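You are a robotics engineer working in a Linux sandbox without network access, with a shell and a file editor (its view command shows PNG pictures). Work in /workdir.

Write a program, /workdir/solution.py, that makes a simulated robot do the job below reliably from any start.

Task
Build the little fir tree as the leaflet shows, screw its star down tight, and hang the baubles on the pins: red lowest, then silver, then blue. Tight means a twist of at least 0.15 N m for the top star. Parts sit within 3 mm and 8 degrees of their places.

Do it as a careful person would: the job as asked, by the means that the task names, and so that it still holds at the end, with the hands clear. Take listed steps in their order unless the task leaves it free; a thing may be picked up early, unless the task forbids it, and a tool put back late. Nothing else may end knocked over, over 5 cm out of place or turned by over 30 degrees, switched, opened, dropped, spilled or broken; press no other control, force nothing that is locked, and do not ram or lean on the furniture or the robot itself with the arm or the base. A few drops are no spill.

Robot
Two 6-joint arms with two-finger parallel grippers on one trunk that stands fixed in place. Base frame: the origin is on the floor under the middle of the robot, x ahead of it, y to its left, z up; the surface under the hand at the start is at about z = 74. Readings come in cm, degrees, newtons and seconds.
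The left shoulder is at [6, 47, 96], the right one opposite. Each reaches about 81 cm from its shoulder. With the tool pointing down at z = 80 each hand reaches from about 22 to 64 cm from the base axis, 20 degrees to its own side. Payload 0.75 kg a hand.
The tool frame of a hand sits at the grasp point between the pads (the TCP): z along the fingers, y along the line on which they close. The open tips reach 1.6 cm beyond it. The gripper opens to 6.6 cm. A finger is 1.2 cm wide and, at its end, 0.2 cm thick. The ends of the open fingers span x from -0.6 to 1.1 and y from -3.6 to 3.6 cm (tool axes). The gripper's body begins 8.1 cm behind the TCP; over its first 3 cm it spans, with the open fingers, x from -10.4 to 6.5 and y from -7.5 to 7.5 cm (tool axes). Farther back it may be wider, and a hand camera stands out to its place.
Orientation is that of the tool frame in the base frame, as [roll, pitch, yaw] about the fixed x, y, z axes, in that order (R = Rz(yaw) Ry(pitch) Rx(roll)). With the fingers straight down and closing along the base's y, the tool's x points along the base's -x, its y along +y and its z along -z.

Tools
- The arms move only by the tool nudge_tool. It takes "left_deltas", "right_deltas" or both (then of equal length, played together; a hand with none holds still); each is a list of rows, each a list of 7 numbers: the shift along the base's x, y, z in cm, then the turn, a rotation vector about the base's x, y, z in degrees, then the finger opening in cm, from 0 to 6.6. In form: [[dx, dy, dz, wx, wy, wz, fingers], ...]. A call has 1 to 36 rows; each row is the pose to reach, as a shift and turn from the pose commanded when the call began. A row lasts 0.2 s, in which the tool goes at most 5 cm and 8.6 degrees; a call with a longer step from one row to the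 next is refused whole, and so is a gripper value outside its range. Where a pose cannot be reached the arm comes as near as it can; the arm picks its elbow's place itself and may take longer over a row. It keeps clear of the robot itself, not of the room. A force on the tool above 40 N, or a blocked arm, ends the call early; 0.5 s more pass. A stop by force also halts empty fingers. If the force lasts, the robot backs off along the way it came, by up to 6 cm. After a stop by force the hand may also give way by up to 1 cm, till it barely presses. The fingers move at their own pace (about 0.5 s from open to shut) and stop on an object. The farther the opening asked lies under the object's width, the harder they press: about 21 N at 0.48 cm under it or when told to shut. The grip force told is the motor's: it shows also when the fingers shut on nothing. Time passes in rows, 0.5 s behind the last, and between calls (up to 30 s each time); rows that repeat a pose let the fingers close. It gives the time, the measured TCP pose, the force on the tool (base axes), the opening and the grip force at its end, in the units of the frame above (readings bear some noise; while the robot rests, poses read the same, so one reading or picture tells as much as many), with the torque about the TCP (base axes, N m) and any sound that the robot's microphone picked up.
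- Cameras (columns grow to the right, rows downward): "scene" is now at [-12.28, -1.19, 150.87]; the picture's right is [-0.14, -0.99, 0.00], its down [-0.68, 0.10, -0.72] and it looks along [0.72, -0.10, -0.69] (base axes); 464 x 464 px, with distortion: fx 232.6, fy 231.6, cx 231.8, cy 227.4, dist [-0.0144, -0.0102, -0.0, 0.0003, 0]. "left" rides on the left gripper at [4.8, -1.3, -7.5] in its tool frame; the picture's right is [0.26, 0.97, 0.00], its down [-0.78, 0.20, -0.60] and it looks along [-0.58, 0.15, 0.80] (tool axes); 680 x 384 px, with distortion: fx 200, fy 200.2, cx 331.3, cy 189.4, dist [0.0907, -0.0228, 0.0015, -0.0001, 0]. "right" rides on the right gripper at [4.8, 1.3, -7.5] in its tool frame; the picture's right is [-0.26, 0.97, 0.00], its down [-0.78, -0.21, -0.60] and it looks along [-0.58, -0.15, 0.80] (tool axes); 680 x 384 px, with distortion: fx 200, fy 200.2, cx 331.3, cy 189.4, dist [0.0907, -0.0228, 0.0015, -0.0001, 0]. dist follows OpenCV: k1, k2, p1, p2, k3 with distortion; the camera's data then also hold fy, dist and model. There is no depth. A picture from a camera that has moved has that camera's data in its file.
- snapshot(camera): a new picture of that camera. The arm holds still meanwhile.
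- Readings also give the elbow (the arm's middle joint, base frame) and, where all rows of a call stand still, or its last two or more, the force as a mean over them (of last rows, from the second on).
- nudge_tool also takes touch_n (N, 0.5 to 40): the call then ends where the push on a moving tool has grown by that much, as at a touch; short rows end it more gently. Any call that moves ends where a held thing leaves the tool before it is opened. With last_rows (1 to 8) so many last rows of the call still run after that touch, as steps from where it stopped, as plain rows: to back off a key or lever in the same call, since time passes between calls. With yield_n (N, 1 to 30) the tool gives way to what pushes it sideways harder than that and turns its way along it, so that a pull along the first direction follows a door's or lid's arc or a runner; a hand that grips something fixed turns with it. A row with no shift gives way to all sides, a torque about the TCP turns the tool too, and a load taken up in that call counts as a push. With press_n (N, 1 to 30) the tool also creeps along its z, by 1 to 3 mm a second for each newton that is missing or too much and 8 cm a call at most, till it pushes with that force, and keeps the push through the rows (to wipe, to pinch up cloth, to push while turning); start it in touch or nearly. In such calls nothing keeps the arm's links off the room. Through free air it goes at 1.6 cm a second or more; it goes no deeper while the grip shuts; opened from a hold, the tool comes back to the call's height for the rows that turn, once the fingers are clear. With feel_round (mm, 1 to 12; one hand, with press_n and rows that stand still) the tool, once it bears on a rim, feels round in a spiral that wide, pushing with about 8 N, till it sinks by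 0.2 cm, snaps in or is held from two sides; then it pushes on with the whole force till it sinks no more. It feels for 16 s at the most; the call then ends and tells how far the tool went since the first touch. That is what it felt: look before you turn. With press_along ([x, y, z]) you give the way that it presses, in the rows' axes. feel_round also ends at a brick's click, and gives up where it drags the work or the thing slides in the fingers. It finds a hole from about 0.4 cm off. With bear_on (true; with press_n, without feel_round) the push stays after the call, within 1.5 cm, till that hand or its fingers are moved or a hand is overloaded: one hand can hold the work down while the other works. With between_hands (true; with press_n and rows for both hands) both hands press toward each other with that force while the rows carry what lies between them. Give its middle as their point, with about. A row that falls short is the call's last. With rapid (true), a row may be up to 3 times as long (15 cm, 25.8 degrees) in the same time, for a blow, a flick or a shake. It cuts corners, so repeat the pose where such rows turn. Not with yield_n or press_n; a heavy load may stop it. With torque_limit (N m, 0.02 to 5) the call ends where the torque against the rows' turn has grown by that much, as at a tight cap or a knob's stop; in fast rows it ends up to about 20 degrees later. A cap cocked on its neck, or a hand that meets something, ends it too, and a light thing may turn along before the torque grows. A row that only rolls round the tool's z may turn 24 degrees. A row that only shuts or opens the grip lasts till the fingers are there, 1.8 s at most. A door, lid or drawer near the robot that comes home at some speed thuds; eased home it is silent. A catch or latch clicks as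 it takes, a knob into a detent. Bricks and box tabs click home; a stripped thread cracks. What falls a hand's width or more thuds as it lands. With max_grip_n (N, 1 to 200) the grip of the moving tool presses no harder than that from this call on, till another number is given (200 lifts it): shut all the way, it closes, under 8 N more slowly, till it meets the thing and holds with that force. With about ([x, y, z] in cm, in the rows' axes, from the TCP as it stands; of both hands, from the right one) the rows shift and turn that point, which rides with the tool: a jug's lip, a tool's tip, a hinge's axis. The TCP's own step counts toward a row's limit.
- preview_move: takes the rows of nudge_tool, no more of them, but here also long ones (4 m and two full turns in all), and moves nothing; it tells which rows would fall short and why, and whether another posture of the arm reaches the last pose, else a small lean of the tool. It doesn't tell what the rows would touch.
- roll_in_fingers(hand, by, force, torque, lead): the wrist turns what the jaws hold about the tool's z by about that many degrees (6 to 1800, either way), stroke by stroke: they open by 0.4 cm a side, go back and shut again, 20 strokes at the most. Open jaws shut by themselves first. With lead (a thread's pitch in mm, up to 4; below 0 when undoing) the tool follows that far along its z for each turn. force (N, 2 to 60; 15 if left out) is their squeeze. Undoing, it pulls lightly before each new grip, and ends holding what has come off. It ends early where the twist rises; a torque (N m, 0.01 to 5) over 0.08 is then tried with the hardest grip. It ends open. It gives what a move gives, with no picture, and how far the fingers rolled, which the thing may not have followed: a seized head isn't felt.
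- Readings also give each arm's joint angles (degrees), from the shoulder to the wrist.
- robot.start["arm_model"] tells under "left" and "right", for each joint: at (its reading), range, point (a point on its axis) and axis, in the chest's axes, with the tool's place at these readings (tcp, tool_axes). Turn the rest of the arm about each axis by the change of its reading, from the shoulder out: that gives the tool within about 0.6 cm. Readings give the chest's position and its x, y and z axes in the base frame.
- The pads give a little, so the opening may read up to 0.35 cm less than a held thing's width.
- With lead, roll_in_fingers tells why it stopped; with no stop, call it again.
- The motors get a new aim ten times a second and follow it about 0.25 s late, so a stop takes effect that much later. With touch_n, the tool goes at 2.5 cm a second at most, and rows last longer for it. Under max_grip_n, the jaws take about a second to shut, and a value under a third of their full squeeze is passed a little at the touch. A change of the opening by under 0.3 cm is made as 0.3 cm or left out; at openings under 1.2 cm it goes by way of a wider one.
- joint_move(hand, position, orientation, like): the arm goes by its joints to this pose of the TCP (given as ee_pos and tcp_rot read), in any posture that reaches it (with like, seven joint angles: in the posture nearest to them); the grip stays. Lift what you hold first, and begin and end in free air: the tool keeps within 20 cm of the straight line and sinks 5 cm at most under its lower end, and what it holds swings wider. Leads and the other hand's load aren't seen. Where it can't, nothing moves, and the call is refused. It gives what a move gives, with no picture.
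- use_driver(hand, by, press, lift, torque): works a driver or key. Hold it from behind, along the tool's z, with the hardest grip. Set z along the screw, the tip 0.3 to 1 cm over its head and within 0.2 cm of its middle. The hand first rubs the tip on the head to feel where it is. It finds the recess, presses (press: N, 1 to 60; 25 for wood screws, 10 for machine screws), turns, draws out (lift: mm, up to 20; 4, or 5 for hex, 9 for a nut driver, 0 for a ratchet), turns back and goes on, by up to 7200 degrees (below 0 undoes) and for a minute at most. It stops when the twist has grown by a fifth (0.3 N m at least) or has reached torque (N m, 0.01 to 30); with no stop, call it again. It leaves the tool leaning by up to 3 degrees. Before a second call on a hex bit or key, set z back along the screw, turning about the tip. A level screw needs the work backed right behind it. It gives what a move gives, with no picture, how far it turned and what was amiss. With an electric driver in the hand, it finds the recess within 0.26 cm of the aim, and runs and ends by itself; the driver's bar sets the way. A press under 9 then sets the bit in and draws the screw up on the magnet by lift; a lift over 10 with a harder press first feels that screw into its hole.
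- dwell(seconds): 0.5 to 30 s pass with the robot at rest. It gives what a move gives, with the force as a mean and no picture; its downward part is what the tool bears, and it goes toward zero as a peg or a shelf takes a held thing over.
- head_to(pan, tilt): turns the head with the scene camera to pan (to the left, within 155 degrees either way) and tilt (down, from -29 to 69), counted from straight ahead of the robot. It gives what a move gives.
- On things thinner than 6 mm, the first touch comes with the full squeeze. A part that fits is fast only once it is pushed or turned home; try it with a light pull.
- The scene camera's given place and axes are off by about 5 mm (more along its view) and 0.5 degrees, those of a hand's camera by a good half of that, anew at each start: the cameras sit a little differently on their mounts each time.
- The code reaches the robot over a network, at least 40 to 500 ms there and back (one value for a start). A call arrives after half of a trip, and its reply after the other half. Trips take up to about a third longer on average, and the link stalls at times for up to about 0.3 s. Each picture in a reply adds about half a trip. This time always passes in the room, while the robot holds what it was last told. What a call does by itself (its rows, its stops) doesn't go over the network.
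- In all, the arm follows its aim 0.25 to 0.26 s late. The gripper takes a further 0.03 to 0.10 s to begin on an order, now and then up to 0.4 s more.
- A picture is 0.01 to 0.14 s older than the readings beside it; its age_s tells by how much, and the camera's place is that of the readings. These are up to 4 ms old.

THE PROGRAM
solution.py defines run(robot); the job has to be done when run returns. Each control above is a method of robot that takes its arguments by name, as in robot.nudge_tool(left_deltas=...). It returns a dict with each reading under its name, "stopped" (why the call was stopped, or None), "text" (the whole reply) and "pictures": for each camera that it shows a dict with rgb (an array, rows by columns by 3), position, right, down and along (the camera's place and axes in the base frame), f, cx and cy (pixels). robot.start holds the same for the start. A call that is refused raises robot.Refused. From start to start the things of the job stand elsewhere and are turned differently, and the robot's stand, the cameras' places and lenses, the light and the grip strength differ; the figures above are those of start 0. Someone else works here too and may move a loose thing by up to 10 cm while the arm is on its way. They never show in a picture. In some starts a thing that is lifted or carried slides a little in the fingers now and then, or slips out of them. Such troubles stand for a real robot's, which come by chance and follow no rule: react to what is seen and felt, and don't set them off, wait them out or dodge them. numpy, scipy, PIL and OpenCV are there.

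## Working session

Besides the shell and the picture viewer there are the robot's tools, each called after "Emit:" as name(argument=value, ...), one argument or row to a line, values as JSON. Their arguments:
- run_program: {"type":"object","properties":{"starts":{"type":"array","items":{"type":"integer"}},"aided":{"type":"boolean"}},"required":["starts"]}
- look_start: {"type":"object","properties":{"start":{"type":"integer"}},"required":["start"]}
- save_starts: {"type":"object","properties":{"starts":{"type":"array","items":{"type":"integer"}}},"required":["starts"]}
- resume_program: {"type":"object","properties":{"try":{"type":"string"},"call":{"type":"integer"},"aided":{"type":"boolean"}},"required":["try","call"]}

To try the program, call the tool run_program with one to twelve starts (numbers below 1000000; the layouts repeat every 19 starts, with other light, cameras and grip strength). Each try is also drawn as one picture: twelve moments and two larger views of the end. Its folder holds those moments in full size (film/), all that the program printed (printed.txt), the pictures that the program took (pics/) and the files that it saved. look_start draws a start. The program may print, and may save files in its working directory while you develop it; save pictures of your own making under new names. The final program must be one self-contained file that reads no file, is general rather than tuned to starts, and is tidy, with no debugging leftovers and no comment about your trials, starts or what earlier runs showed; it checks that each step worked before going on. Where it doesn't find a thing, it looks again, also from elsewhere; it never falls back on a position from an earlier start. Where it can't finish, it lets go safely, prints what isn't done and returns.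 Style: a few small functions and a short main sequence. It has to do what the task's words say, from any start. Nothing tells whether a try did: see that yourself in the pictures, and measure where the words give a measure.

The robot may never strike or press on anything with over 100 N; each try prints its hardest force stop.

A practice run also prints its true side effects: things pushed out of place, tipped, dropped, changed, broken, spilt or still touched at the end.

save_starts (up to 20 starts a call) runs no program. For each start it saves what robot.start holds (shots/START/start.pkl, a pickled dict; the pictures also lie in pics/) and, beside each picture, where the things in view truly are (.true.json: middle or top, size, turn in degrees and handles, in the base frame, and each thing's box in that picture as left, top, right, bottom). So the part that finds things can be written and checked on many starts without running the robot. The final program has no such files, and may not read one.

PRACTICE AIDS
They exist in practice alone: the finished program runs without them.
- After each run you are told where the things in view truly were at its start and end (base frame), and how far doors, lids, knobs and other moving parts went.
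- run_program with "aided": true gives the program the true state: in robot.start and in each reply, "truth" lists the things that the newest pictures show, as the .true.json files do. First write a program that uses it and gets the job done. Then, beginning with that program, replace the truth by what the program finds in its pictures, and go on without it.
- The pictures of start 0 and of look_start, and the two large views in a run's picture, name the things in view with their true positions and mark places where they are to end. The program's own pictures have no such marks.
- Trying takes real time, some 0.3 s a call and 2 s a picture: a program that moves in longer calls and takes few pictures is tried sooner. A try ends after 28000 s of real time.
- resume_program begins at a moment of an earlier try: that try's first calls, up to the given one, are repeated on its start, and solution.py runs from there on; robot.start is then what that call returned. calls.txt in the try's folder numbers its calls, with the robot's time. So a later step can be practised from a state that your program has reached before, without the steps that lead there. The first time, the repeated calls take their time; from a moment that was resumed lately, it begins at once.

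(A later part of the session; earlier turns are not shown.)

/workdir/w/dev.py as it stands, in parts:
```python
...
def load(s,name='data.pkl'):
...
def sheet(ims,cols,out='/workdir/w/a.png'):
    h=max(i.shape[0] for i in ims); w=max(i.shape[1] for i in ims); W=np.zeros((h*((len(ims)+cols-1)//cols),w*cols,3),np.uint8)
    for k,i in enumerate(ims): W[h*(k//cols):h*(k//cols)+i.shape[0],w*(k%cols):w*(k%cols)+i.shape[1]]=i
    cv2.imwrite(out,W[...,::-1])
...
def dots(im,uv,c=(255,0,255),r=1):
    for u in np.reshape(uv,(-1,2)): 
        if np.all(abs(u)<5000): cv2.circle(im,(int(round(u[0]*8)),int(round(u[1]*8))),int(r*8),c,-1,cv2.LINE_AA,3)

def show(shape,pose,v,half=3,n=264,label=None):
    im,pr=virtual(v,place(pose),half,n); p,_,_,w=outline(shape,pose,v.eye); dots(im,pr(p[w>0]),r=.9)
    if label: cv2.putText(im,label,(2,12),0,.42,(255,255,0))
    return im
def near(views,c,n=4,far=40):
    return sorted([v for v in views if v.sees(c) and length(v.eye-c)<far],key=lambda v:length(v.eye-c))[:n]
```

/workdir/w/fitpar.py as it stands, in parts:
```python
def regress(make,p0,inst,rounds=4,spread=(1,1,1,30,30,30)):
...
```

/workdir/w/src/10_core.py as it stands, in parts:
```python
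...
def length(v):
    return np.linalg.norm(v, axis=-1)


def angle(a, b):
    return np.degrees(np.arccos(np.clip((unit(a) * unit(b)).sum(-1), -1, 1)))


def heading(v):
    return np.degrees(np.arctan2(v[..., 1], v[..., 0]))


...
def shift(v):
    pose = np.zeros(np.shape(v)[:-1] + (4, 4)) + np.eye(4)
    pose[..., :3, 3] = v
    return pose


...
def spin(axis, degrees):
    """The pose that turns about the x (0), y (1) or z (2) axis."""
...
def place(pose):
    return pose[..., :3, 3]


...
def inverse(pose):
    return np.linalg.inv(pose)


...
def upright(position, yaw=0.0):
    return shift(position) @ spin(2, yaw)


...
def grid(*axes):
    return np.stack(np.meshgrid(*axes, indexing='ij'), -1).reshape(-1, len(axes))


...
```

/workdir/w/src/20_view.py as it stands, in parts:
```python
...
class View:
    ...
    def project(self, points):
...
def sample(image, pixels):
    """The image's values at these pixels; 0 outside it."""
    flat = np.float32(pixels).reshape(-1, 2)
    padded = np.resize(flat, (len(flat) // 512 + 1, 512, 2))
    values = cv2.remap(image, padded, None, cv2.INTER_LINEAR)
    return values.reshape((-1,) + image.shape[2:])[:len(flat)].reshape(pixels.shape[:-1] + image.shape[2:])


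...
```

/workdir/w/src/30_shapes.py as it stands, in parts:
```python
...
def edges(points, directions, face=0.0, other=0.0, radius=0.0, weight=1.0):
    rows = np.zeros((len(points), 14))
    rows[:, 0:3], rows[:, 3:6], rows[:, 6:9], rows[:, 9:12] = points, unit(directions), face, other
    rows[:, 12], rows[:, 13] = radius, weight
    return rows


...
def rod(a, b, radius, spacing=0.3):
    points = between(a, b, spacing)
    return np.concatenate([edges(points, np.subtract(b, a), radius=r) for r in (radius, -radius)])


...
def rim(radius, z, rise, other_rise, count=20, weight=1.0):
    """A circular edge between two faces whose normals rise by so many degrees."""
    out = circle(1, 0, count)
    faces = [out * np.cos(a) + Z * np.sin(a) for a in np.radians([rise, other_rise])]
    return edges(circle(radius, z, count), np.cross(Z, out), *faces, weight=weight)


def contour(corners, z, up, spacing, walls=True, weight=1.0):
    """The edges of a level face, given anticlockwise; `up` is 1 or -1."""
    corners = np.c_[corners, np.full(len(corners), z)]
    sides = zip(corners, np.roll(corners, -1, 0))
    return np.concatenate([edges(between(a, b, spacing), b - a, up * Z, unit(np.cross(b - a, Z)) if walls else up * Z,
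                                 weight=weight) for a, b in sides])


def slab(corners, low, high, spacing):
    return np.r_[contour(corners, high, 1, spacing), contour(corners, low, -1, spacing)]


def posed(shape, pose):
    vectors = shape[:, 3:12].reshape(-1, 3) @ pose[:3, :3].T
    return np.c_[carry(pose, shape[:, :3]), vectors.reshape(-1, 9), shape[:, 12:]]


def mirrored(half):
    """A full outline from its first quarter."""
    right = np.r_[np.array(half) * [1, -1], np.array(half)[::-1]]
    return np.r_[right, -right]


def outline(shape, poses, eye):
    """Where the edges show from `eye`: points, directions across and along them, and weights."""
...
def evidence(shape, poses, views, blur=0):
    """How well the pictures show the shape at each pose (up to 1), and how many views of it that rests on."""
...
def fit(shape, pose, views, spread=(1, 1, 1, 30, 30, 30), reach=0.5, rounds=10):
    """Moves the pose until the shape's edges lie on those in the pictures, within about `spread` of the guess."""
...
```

View /workdir/w/a.png

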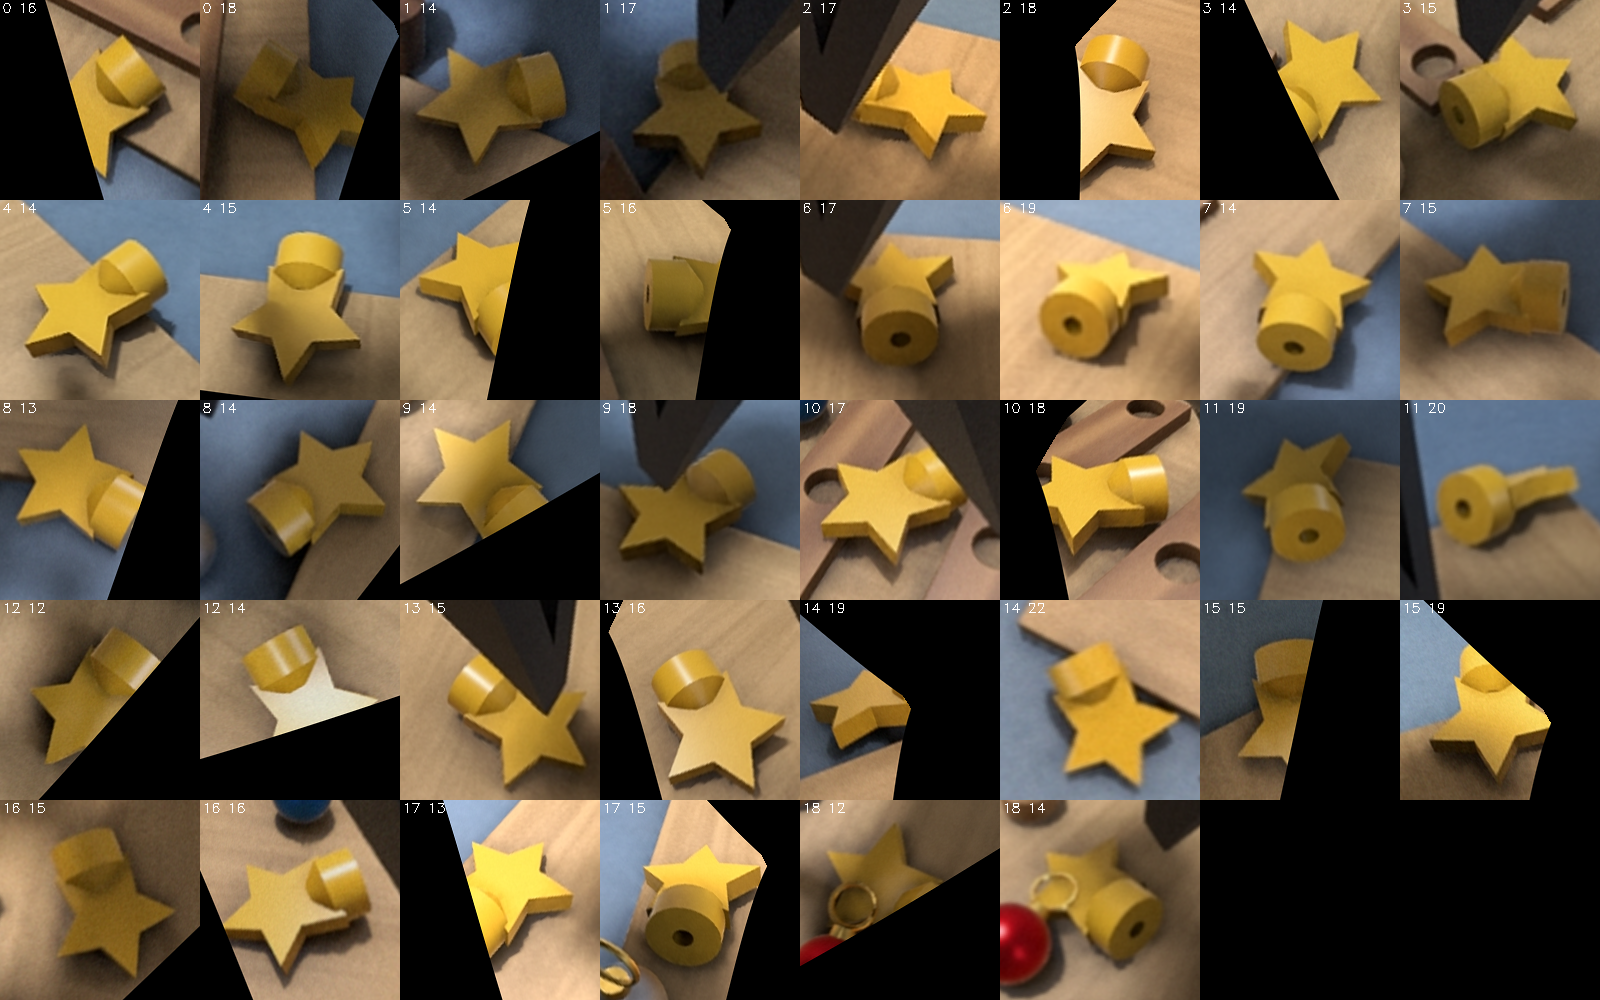

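```bash
cd /workdir
cat > w/t2.py <<'E'
exec(open('/workdir/w/dev.py').read()); exec(open('/workdir/w/fitpar.py').read())
S=pickle.load(open('w/stars.pkl','rb'))
def star(R=2.3,r=1.1,c=2.7,t=.4,cr=1.2,ch=1.2,hole=.3):
    a=np.radians(90+36*np.arange(10)); pts=np.c_[np.cos(a),np.sin(a)]*np.tile([R,r],5)[:,None]
    p0=np.c_[np.cos(a),np.sin(a)]*np.tile([2.3,1.1],5)[:,None]
    plate=posed(slab(pts,-t,t,.38),shift(c*Z)@spin(0,90)); ref=posed(slab(pts,-t,t,.38),shift(2.7*Z)@spin(0,90))
    keep=np.ones(len(plate),bool); n=len(plate)//20; k=(np.arange(len(plate))//n)%10; keep=(k!=4)&(k!=5)
    return np.r_[plate[keep],rim(cr,0,-90,0,24),rim(cr,ch,0,45,24,.6),rod(.1*Z,1.1*Z,cr),rim(hole,0,-90,-90,10)]
sh=star(); rng=np.random.default_rng(0); I=[]
for s in range(19):
    D,arms,views=load(s); vs=near(views,S[s],7); t0=time.time()
    P=shift(S[s]+rng.normal(size=(1500,3))*.3)@spin(2,rng.uniform(0,360,1500))@spin(0,rng.normal(100,10,1500))@spin(2,rng.normal(0,10,1500))@shift(-2.1*Z)
    e=evidence(sh,P,vs,2)[0]; C=[fit(sh,P[k],vs) for k in np.argsort(-e)[:5]]; e=[evidence(sh,T,vs)[0] for T in C]; T=C[np.argmax(e)]
    print(s,np.array(e),place(T),angle(T[:3,2],Z),angle(T[:3,0],Z),time.time()-t0); I.append([T,vs[:5]])
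p=regress(star,dict(R=2.3,r=1.1,c=2.7,t=.4,cr=1.2,ch=1.2,hole=.3),I,6)
sheet([show(star(**p),T,vs[k],4.5,260) for T,vs in I[:12] for k in (0,1)],6)
E
python w/t2.py
```

```text
0 [0.57 0.57 0.57 0.47 0.42] [ 31.76 -32.82  76.3 ] 112.71515948000707 101.39029619800728 1.0439338684082031
1 [0.66 0.66 0.66 0.66 0.66] [ 61.36 -33.15  74.91] 90.47698885819531 90.99974284702552 1.0442473888397217
2 [0.63 0.63 0.63 0.63 0.63] [ 53.47 -27.28  75.94] 101.51601650926118 98.04605271905736 1.0900366306304932
3 [0.58 0.58 0.58 0.58 0.58] [ 32.73 -28.5   76.44] 100.75917487092096 80.5676126873584 1.0411741733551025
4 [0.69 0.69 0.69 0.69 0.69] [ 64.31 -21.8   75.98] 101.95990163806225 82.13463826542181 1.0619757175445557
5 [0.57 0.57 0.57 0.42 0.57] [ 37.27 -41.81  76.18] 100.77192967509292 81.67754338313394 1.0859203338623047
6 [0.58 0.58 0.58 0.58 0.58] [ 52.89 -40.09  76.23] 100.71712526216152 98.9910559036776 1.075098991394043
7 [0.62 0.62 0.62 0.62 0.62] [ 37.4  -45.74  76.15] 100.94081256093642 82.3825976560602 1.059645414352417
8 [0.58 0.58 0.58 0.59 0.58] [ 46.54 -18.8   75.19] 88.35494916205577 94.0216176352183 1.0690648555755615
9 [0.63 0.63 0.63 0.63 0.36] [ 42.17 -39.91  74.99] 90.02986249508083 90.44618488445553 1.0843896865844727
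10 [0.63 0.63 0.63 0.63 0.63] [ 38.65 -21.91  76.07] 89.53217373742675 89.21893011306886 1.0708708763122559
11 [0.45 0.46 0.46 0.61 0.46] [ 58.54 -39.85  76.11] 104.92149471337322 118.67719140429355 1.0659310817718506
12 [0.6 0.6 0.6 0.6 0.6] [ 55.12 -26.68  76.1 ] 100.74017758787272 82.48971802776423 1.0783686637878418
13 [0.33 0.67 0.65 0.66 0.67] [ 47.93 -21.44  76.03] 101.10755643918556 81.34615364302226 1.0772180557250977
14 [0.62 0.62 0.61 0.47 0.39] [ 32.77 -34.51  76.03] 107.3023584747393 77.28938764025415 1.0930531024932861
15 [0.64 0.64 0.64 0.64 0.64] [ 60.41 -39.65  76.1 ] 102.8814080066921 82.07585889594606 1.091808795928955
16 [0.58 0.58 0.58 0.58 0.58] [ 53.08 -37.21  75.98] 101.37623812363489 89.96649987590796 1.0763564109802246
17 [0.56 0.56 0.56 0.56 0.56] [ 51.46 -14.92  76.68] 100.16182241476587 98.32973288634089 1.0633234977722168
18 [0.5 0.5 0.5 0.5 0.5] [ 48.54 -35.75  76.12] 100.2055709632259 98.4878972586389 1.0678761005401611
star {'R': 2.315, 'r': 1.163, 'c': 2.748, 't': 0.396, 'cr': 1.197, 'ch': 1.211, 'hole': 0.31} ev 0.62 19
```

View /workdir/w/a.png

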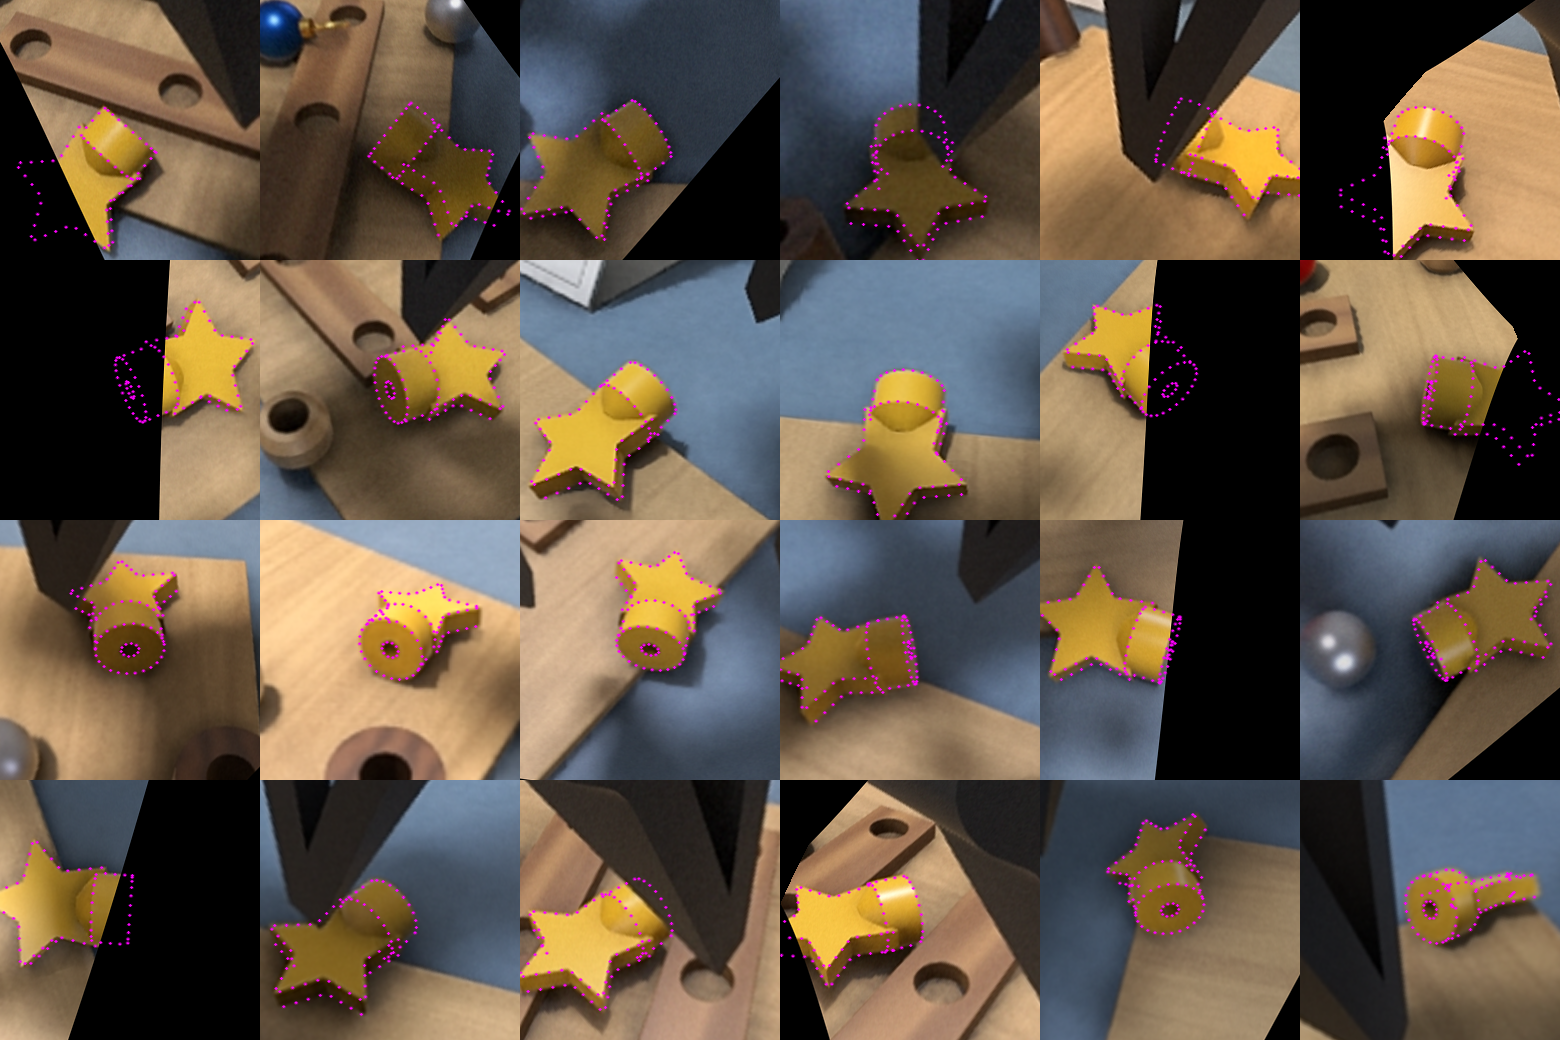

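```bash
cd /workdir && cat > w/t2.py <<'E'
exec(open('/workdir/w/dev.py').read())
ims=[]
for s in (0,4,13,17):
    D,arms,views=load(s); xs=np.arange(80,16,-.15); ys=np.arange(58,-58,-.15)
    P=grid(xs,ys,[75.0]).reshape(len(xs),len(ys),3); L=[]
    for v in views:
        if v.tag not in('survey','post'): continue
        c=sample(v.colours,v.project(P)); d=P-v.eye; ok=(c[...,3]>.99)&(length(d)<45)&(-d[...,2]/length(d)>.45); L.append(np.where(ok[...,None],c[...,:3],np.nan))
    im=np.nan_to_num(np.nanmedian(L,0)).astype(np.uint8).copy()
    for x in range(20,80,10): cv2.putText(im,str(x),(0,int((80-x)/.15)),0,.4,(255,255,0))
    for y in range(-50,60,10): cv2.putText(im,str(y),(int((58-y)/.15),10),0,.4,(255,255,0))
    ims.append(im)
sheet(ims,2)
E
python w/t2.py
```

```text
(no output)
```

View /workdir/w/a.png

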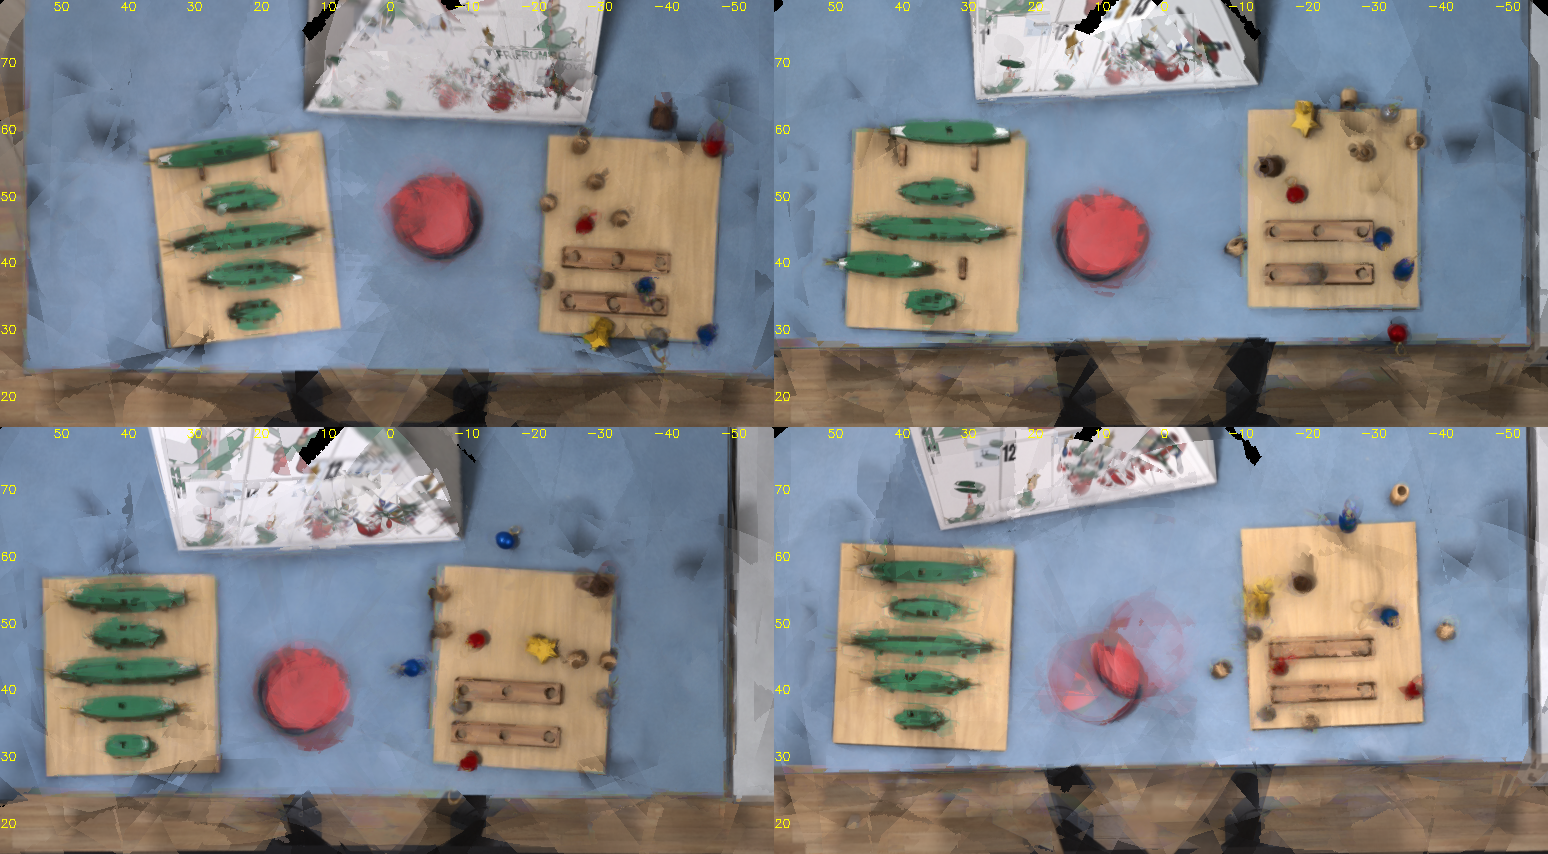

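```bash
cd /workdir && cat > w/t2.py <<'E'
exec(open('/workdir/w/dev.py').read()); exec(open('/workdir/w/fitpar.py').read())
RG=pickle.load(open('w/rigid.pkl','rb'))
def board(a=15,b=13,t=.8): return slab(mirrored([[a,b]]),-t,0,1.5)
def rack(a=1.5,b=8,h=1,hr=.9,hy=5.3,x=0,y=0):
    holes=[posed(rim(hr,h,90,90,12),shift(k*hy*Y)) for k in (-1,0,1)]
    return posed(np.concatenate([slab(mirrored([[a,b]]),0,h,.8)]+holes),shift([x,y,0]))
def racked(a=1.5,b=8,h=1,hr=.9,hy=5.3,x1=-10,x2=-3.5,y=2):
    return np.r_[board(),rack(a,b,h,hr,hy,x1,y),rack(a,b,h,hr,hy,x2,y)]
I=[];J=[]
for s in range(19):
    D,arms,views=load(s); views=[v for v in views if v.tag in('survey','post')]
    P=grid(np.arange(18,78,.5),np.arange(-58,58,.5),[74.8]); L=[]
    for v in views:
        c=sample(v.colours,v.project(P)); t=np.log((c[:,[0,2]]+8)/(c[:,[1]]+8)); L.append(np.where((c[:,3:]>.99)&(length(P-v.eye)<45)[:,None],t,np.nan))
    t=np.nanmedian(L,0); wood=((t[:,0]-t[:,1]>.15)&(t[:,0]<.5)&(P[:,0]>23)).reshape(120,-1); table=(t[:,0]-t[:,1]<-.1).reshape(120,-1)
    front=np.argmax(table.mean(1)>.3); wood[:front+1]=0
    out=[]
    for side in (1,-1):
        best=(0,)
        for yaw in range(-30,31,2):
            k=grid(np.arange(-22,22.1,.5),np.arange(-22,22.1,.5),[0])@spin(2,yaw)[:3,:3]; g=np.maximum(abs(k[:,0])-15,abs(k[:,1])-13); K=((g<0)*1.-((g>0)&(g<2))).reshape(89,89)
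            r=cv2.filter2D(np.float32(wood),-1,K,borderType=cv2.BORDER_CONSTANT).ravel()*(P[:,1]*side>0)
            if r.max()>best[0]: best=(r.max(),upright(P[r.argmax()],yaw))
        T=best[1]; vs=near(views,place(T),10,60); T=fit(board(),T,vs,reach=1)
        out.append((place(T),heading(T[:3,0]).round(1),T[:2,2]*57.3,evidence(board(),T,vs)[0].round(2)))
        (I if side>0 else J).append([T,vs])
    print(s,18+front*.5,*out[0],*out[1])
regress(board,dict(a=15,b=13,t=.8),I[:8])
pickle.dump([[e[0] for e in I],[e[0] for e in J]],open('w/boards.pkl','wb'))
for T,vs in J[:19]:
    o=[]
    for x in (-10,-3.5):
        P=T@shift(grid(x+np.arange(-1.5,1.6,.3),np.arange(-4,4.1,.3),[0])); A=fit(rack(),P[evidence(rack(),P,vs[:5],2)[0].argmax()],vs); o+=[place(inverse(T)@A),evidence(rack(),A,vs)[0].round(2)]
    print(*o)
p=regress(racked,dict(a=1.5,b=8,h=1,hr=.9,hy=5.3,x1=-10,x2=-3.5,y=place(inverse(T)@A)[1]),J[:8],8)
ims=[]
for T,vs in J[:2]:
    for v in vs[:2]:
        im=v.rgb.copy(); pp,_,_,w=outline(racked(**p),T,v.eye); dots(im,v.project(pp[w>0])); ims.append(im)
sheet(ims,2)
E
python w/t2.py
```

```text
0 24.0 [44.28 21.27 74.79] 6.4 [-0.23 -0.19] 0.69 [ 44.39 -36.53  74.69] -3.2 [ 0.12 -0.16] 0.62
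1 24.5 [43.17 34.65 74.66] -1.7 [ 0.57 -0.04] 0.76 [ 44.65 -31.02  74.4 ] 0.2 [ 0.36 -0.22] 0.64
2 24.5 [43.32 30.9  74.53] 6.6 [ 0.36 -0.03] 0.78 [ 44.58 -31.49  74.55] -2.8 [ 0.52 -0.1 ] 0.72
3 24.0 [42.47 35.03 74.95] -9.6 [-0.17  0.1 ] 0.73 [ 43.99 -21.25  75.03] -0.1 [-0.59 -0.14] 0.6
4 28.5 [45.51 33.83 74.59] -2.5 [ 0.39 -0.03] 0.62 [ 48.97 -25.66  74.55] 0.2 [ 0.54 -0.04] 0.66
5 24.5 [43.28 33.42 74.93] 0.5 [-0.1  -0.05] 0.72 [ 45.46 -33.44  74.77] 2.4 [-0.1   0.16] 0.75
6 24.5 [44.88 33.57 74.67] -0.4 [0.04 0.25] 0.75 [ 44.29 -31.69  74.8 ] -0.9 [-0.3  -0.05] 0.66
7 25.5 [44.42 33.56 74.66] -1.9 [ 0.37 -0.51] 0.66 [ 43.13 -32.49  74.61] 0.4 [0.01 0.22] 0.66
8 24.5 [45.37 31.16 74.87] 4.6 [-0.08  0.25] 0.63 [ 44.78 -33.34  74.74] -0.1 [ 0.02 -0.11] 0.68
9 29.5 [47.96 33.64 74.46] -4.2 [ 0.46 -0.13] 0.76 [ 50.26 -25.37  74.43] -1.6 [0.33 0.41] 0.62
10 25.0 [44.69 39.65 74.82] 1.2 [-0.16 -0.05] 0.68 [ 44.58 -25.82  74.87] -0.1 [-0.42 -0.1 ] 0.59
11 25.0 [44.22 30.09 74.89] 4.2 [-0.19  0.1 ] 0.65 [ 44.94 -31.46  74.59] -0.5 [ 0.18 -0.27] 0.67
12 25.0 [43.44 34.15 74.66] 7.2 [ 0.09 -0.28] 0.76 [ 44.95 -25.9   74.69] 0.2 [0.27 0.05] 0.57
13 25.0 [42.95 38.56 74.58] 1.2 [ 0.16 -0.07] 0.76 [ 43.8  -20.41  74.57] -3.2 [0.24 0.15] 0.67
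14 25.0 [41.72 40.85 74.84] -2.9 [-0.05 -0.12] 0.69 [ 44.93 -21.2   74.85] -0.2 [-0.25  0.02] 0.59
15 24.5 [42.79 29.24 74.65] 1.1 [ 0.12 -0.31] 0.7 [ 44.61 -30.9   74.62] 0.2 [ 0.09 -0.05] 0.61
16 25.0 [42.54 23.51 74.67] -1.7 [ 0.04 -0.12] 0.76 [ 44.68 -31.05  74.67] -0.1 [ 0.28 -0.39] 0.68
17 29.0 [47.05 35.59 75.13] -2.6 [-0.43  0.23] 0.76 [ 50.27 -25.73  75.19] 2.5 [-0.03 -0.12] 0.66
18 24.5 [43.77 32.36 74.9 ] 5.6 [ 0.06 -0.22] 0.69 [ 44.42 -30.96  74.74] -0.0 [-0.04 -0.11] 0.66
board {'a': 14.948, 'b': 12.971, 't': 0.712} ev 0.72 8
[-9.97  3.23 -0.15] 0.39 [-3.46  2.   -0.13] 0.53
[-9.99  2.03 -0.06] 0.47 [-3.52  2.   -0.09] 0.5
[-9.98  1.99 -0.19] 0.48 [-3.49  2.01 -0.17] 0.49
[-9.84  2.04 -0.08] 0.41 [-3.4   1.99 -0.1 ] 0.54
[-10.05   1.9   -0.14] 0.45 [-3.58  1.95 -0.11] 0.57
[-10.     2.02  -0.15] 0.46 [-3.5   1.99 -0.16] 0.5
[-9.9   2.03 -0.09] 0.37 [-3.42  2.   -0.1 ] 0.44
[-10.01   2.01  -0.16] 0.44 [-3.51  1.99 -0.17] 0.45
[-9.97  2.03 -0.11] 0.46 [-3.48  2.05 -0.14] 0.48
[-10.02   1.97  -0.08] 0.5 [-3.51  1.98 -0.07] 0.55
[-9.98  0.8   0.09] 0.22 [-3.48  2.01 -0.08] 0.41
[-9.97  1.98 -0.13] 0.5 [-3.48  2.01 -0.14] 0.49
[-10.09   1.99  -0.1 ] 0.35 [-3.54  1.99 -0.16] 0.41
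[-9.98  1.99 -0.12] 0.5 [-3.53  1.98 -0.14] 0.53
[-9.96  1.99 -0.12] 0.45 [-3.48  1.98 -0.12] 0.49
[-9.99  1.96 -0.14] 0.43 [-3.5   1.96 -0.15] 0.43
[-9.98  1.94 -0.21] 0.47 [-3.44  1.96 -0.2 ] 0.46
[-10.05   1.99  -0.15] 0.43 [-3.56  1.99 -0.1 ] 0.55
[-10.01   2.04  -0.14] 0.45 [-3.47  1.95 -0.18] 0.48
racked {'a': 1.484, 'b': 7.995, 'h': 0.783, 'hr': 0.827, 'hy': 5.265, 'x1': -9.993, 'x2': -3.485, 'y': 2.005} ev 0.54 8
```

View /workdir/w/a.png

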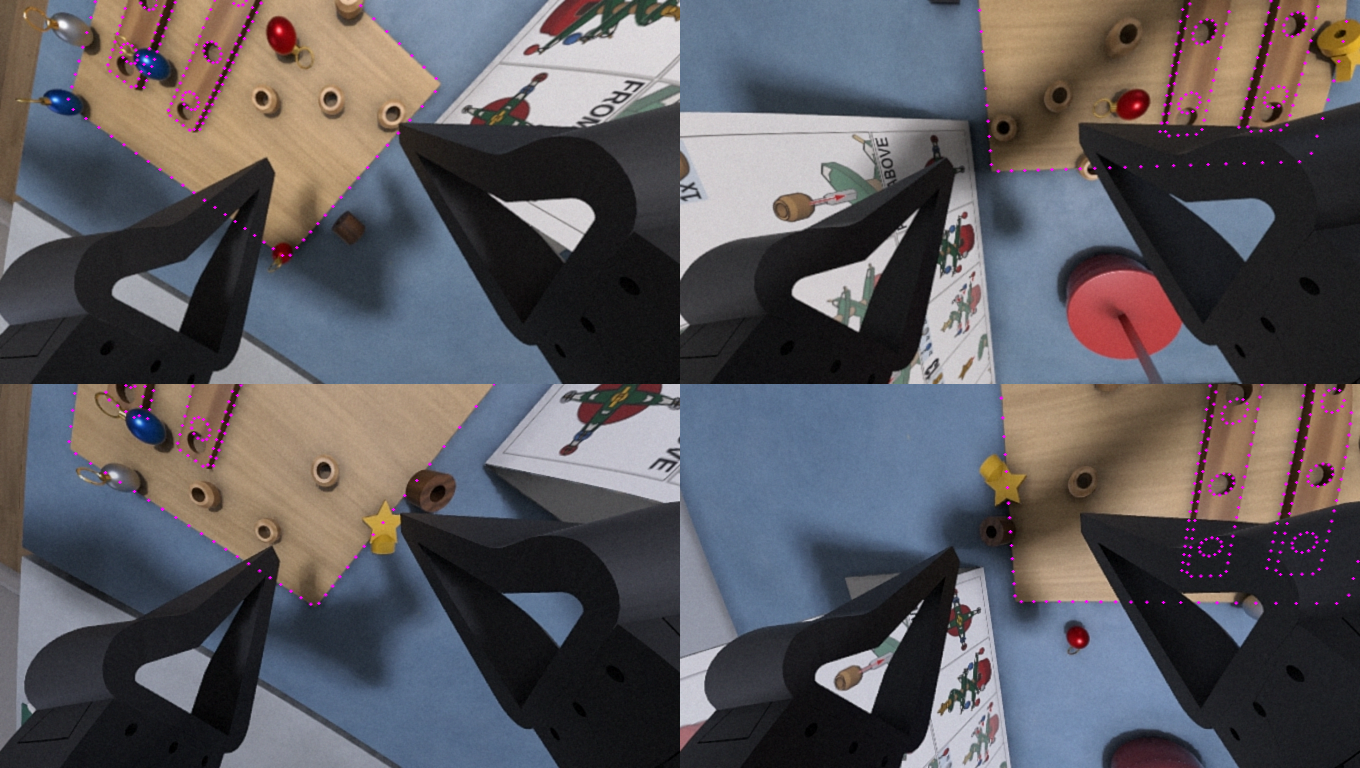

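```bash
cd /workdir
cat > w/t2.py <<'E'
exec(open('/workdir/w/dev.py').read()); exec(open('/workdir/w/fitpar.py').read())
RG=pickle.load(open('w/rigid.pkl','rb')); I=[]
for s in (1,10,12,14,15,16,3,6):
    D,arms,views=load(s); t=[t for t in D['truth'] if 'stand' in t['name']][0]; c=np.array(t['centre']); c[2]=74
    T=RG[s]@upright(c,t['yaw']); I.append([T,[v for v in views if v.tag=='post']+near([v for v in views if v.tag!='post'],place(T)+[0,0,4],8,45)])
def stand(R=5.2,r=5.85,h=3.92,w=.444,k=18.2,sr=.28,top=19.8):
    sq=mirrored([[w,w]]); post=[edges(np.c_[np.tile(c,(16,1)),np.linspace(5,17.8,16)],Z,X*np.sign(c[0]),Y*np.sign(c[1])) for c in sq]
    return np.concatenate(post+[rim(R,0,-10,-10,40),rim(r,h,0,90,40),contour(sq,k,1,.3),rod(18.8*Z,19.6*Z,sr,.15),rim(.2,top,90,45,8)])
for R in (4.6,4.8,5,5.2,5.4,5.6): print(R,np.mean([evidence(rim(R,0,-10,-10,40),*e)[0] for e in I]))
ims=[]
for T,vs in I[:2]:
    for v in sorted(vs,key=lambda v:-angle(v.eye-place(T),Z))[:4]: ims.append(show(stand(),T@shift(0*Z),v,9,400))
sheet(ims,4)
E
python w/t2.py
```

```text
4.6 0.4014333594548706
4.8 0.39399830438558037
5 0.520365850381481
5.2 0.5639196827565098
5.4 0.6268948292530744
5.6 0.6892140550404378
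```

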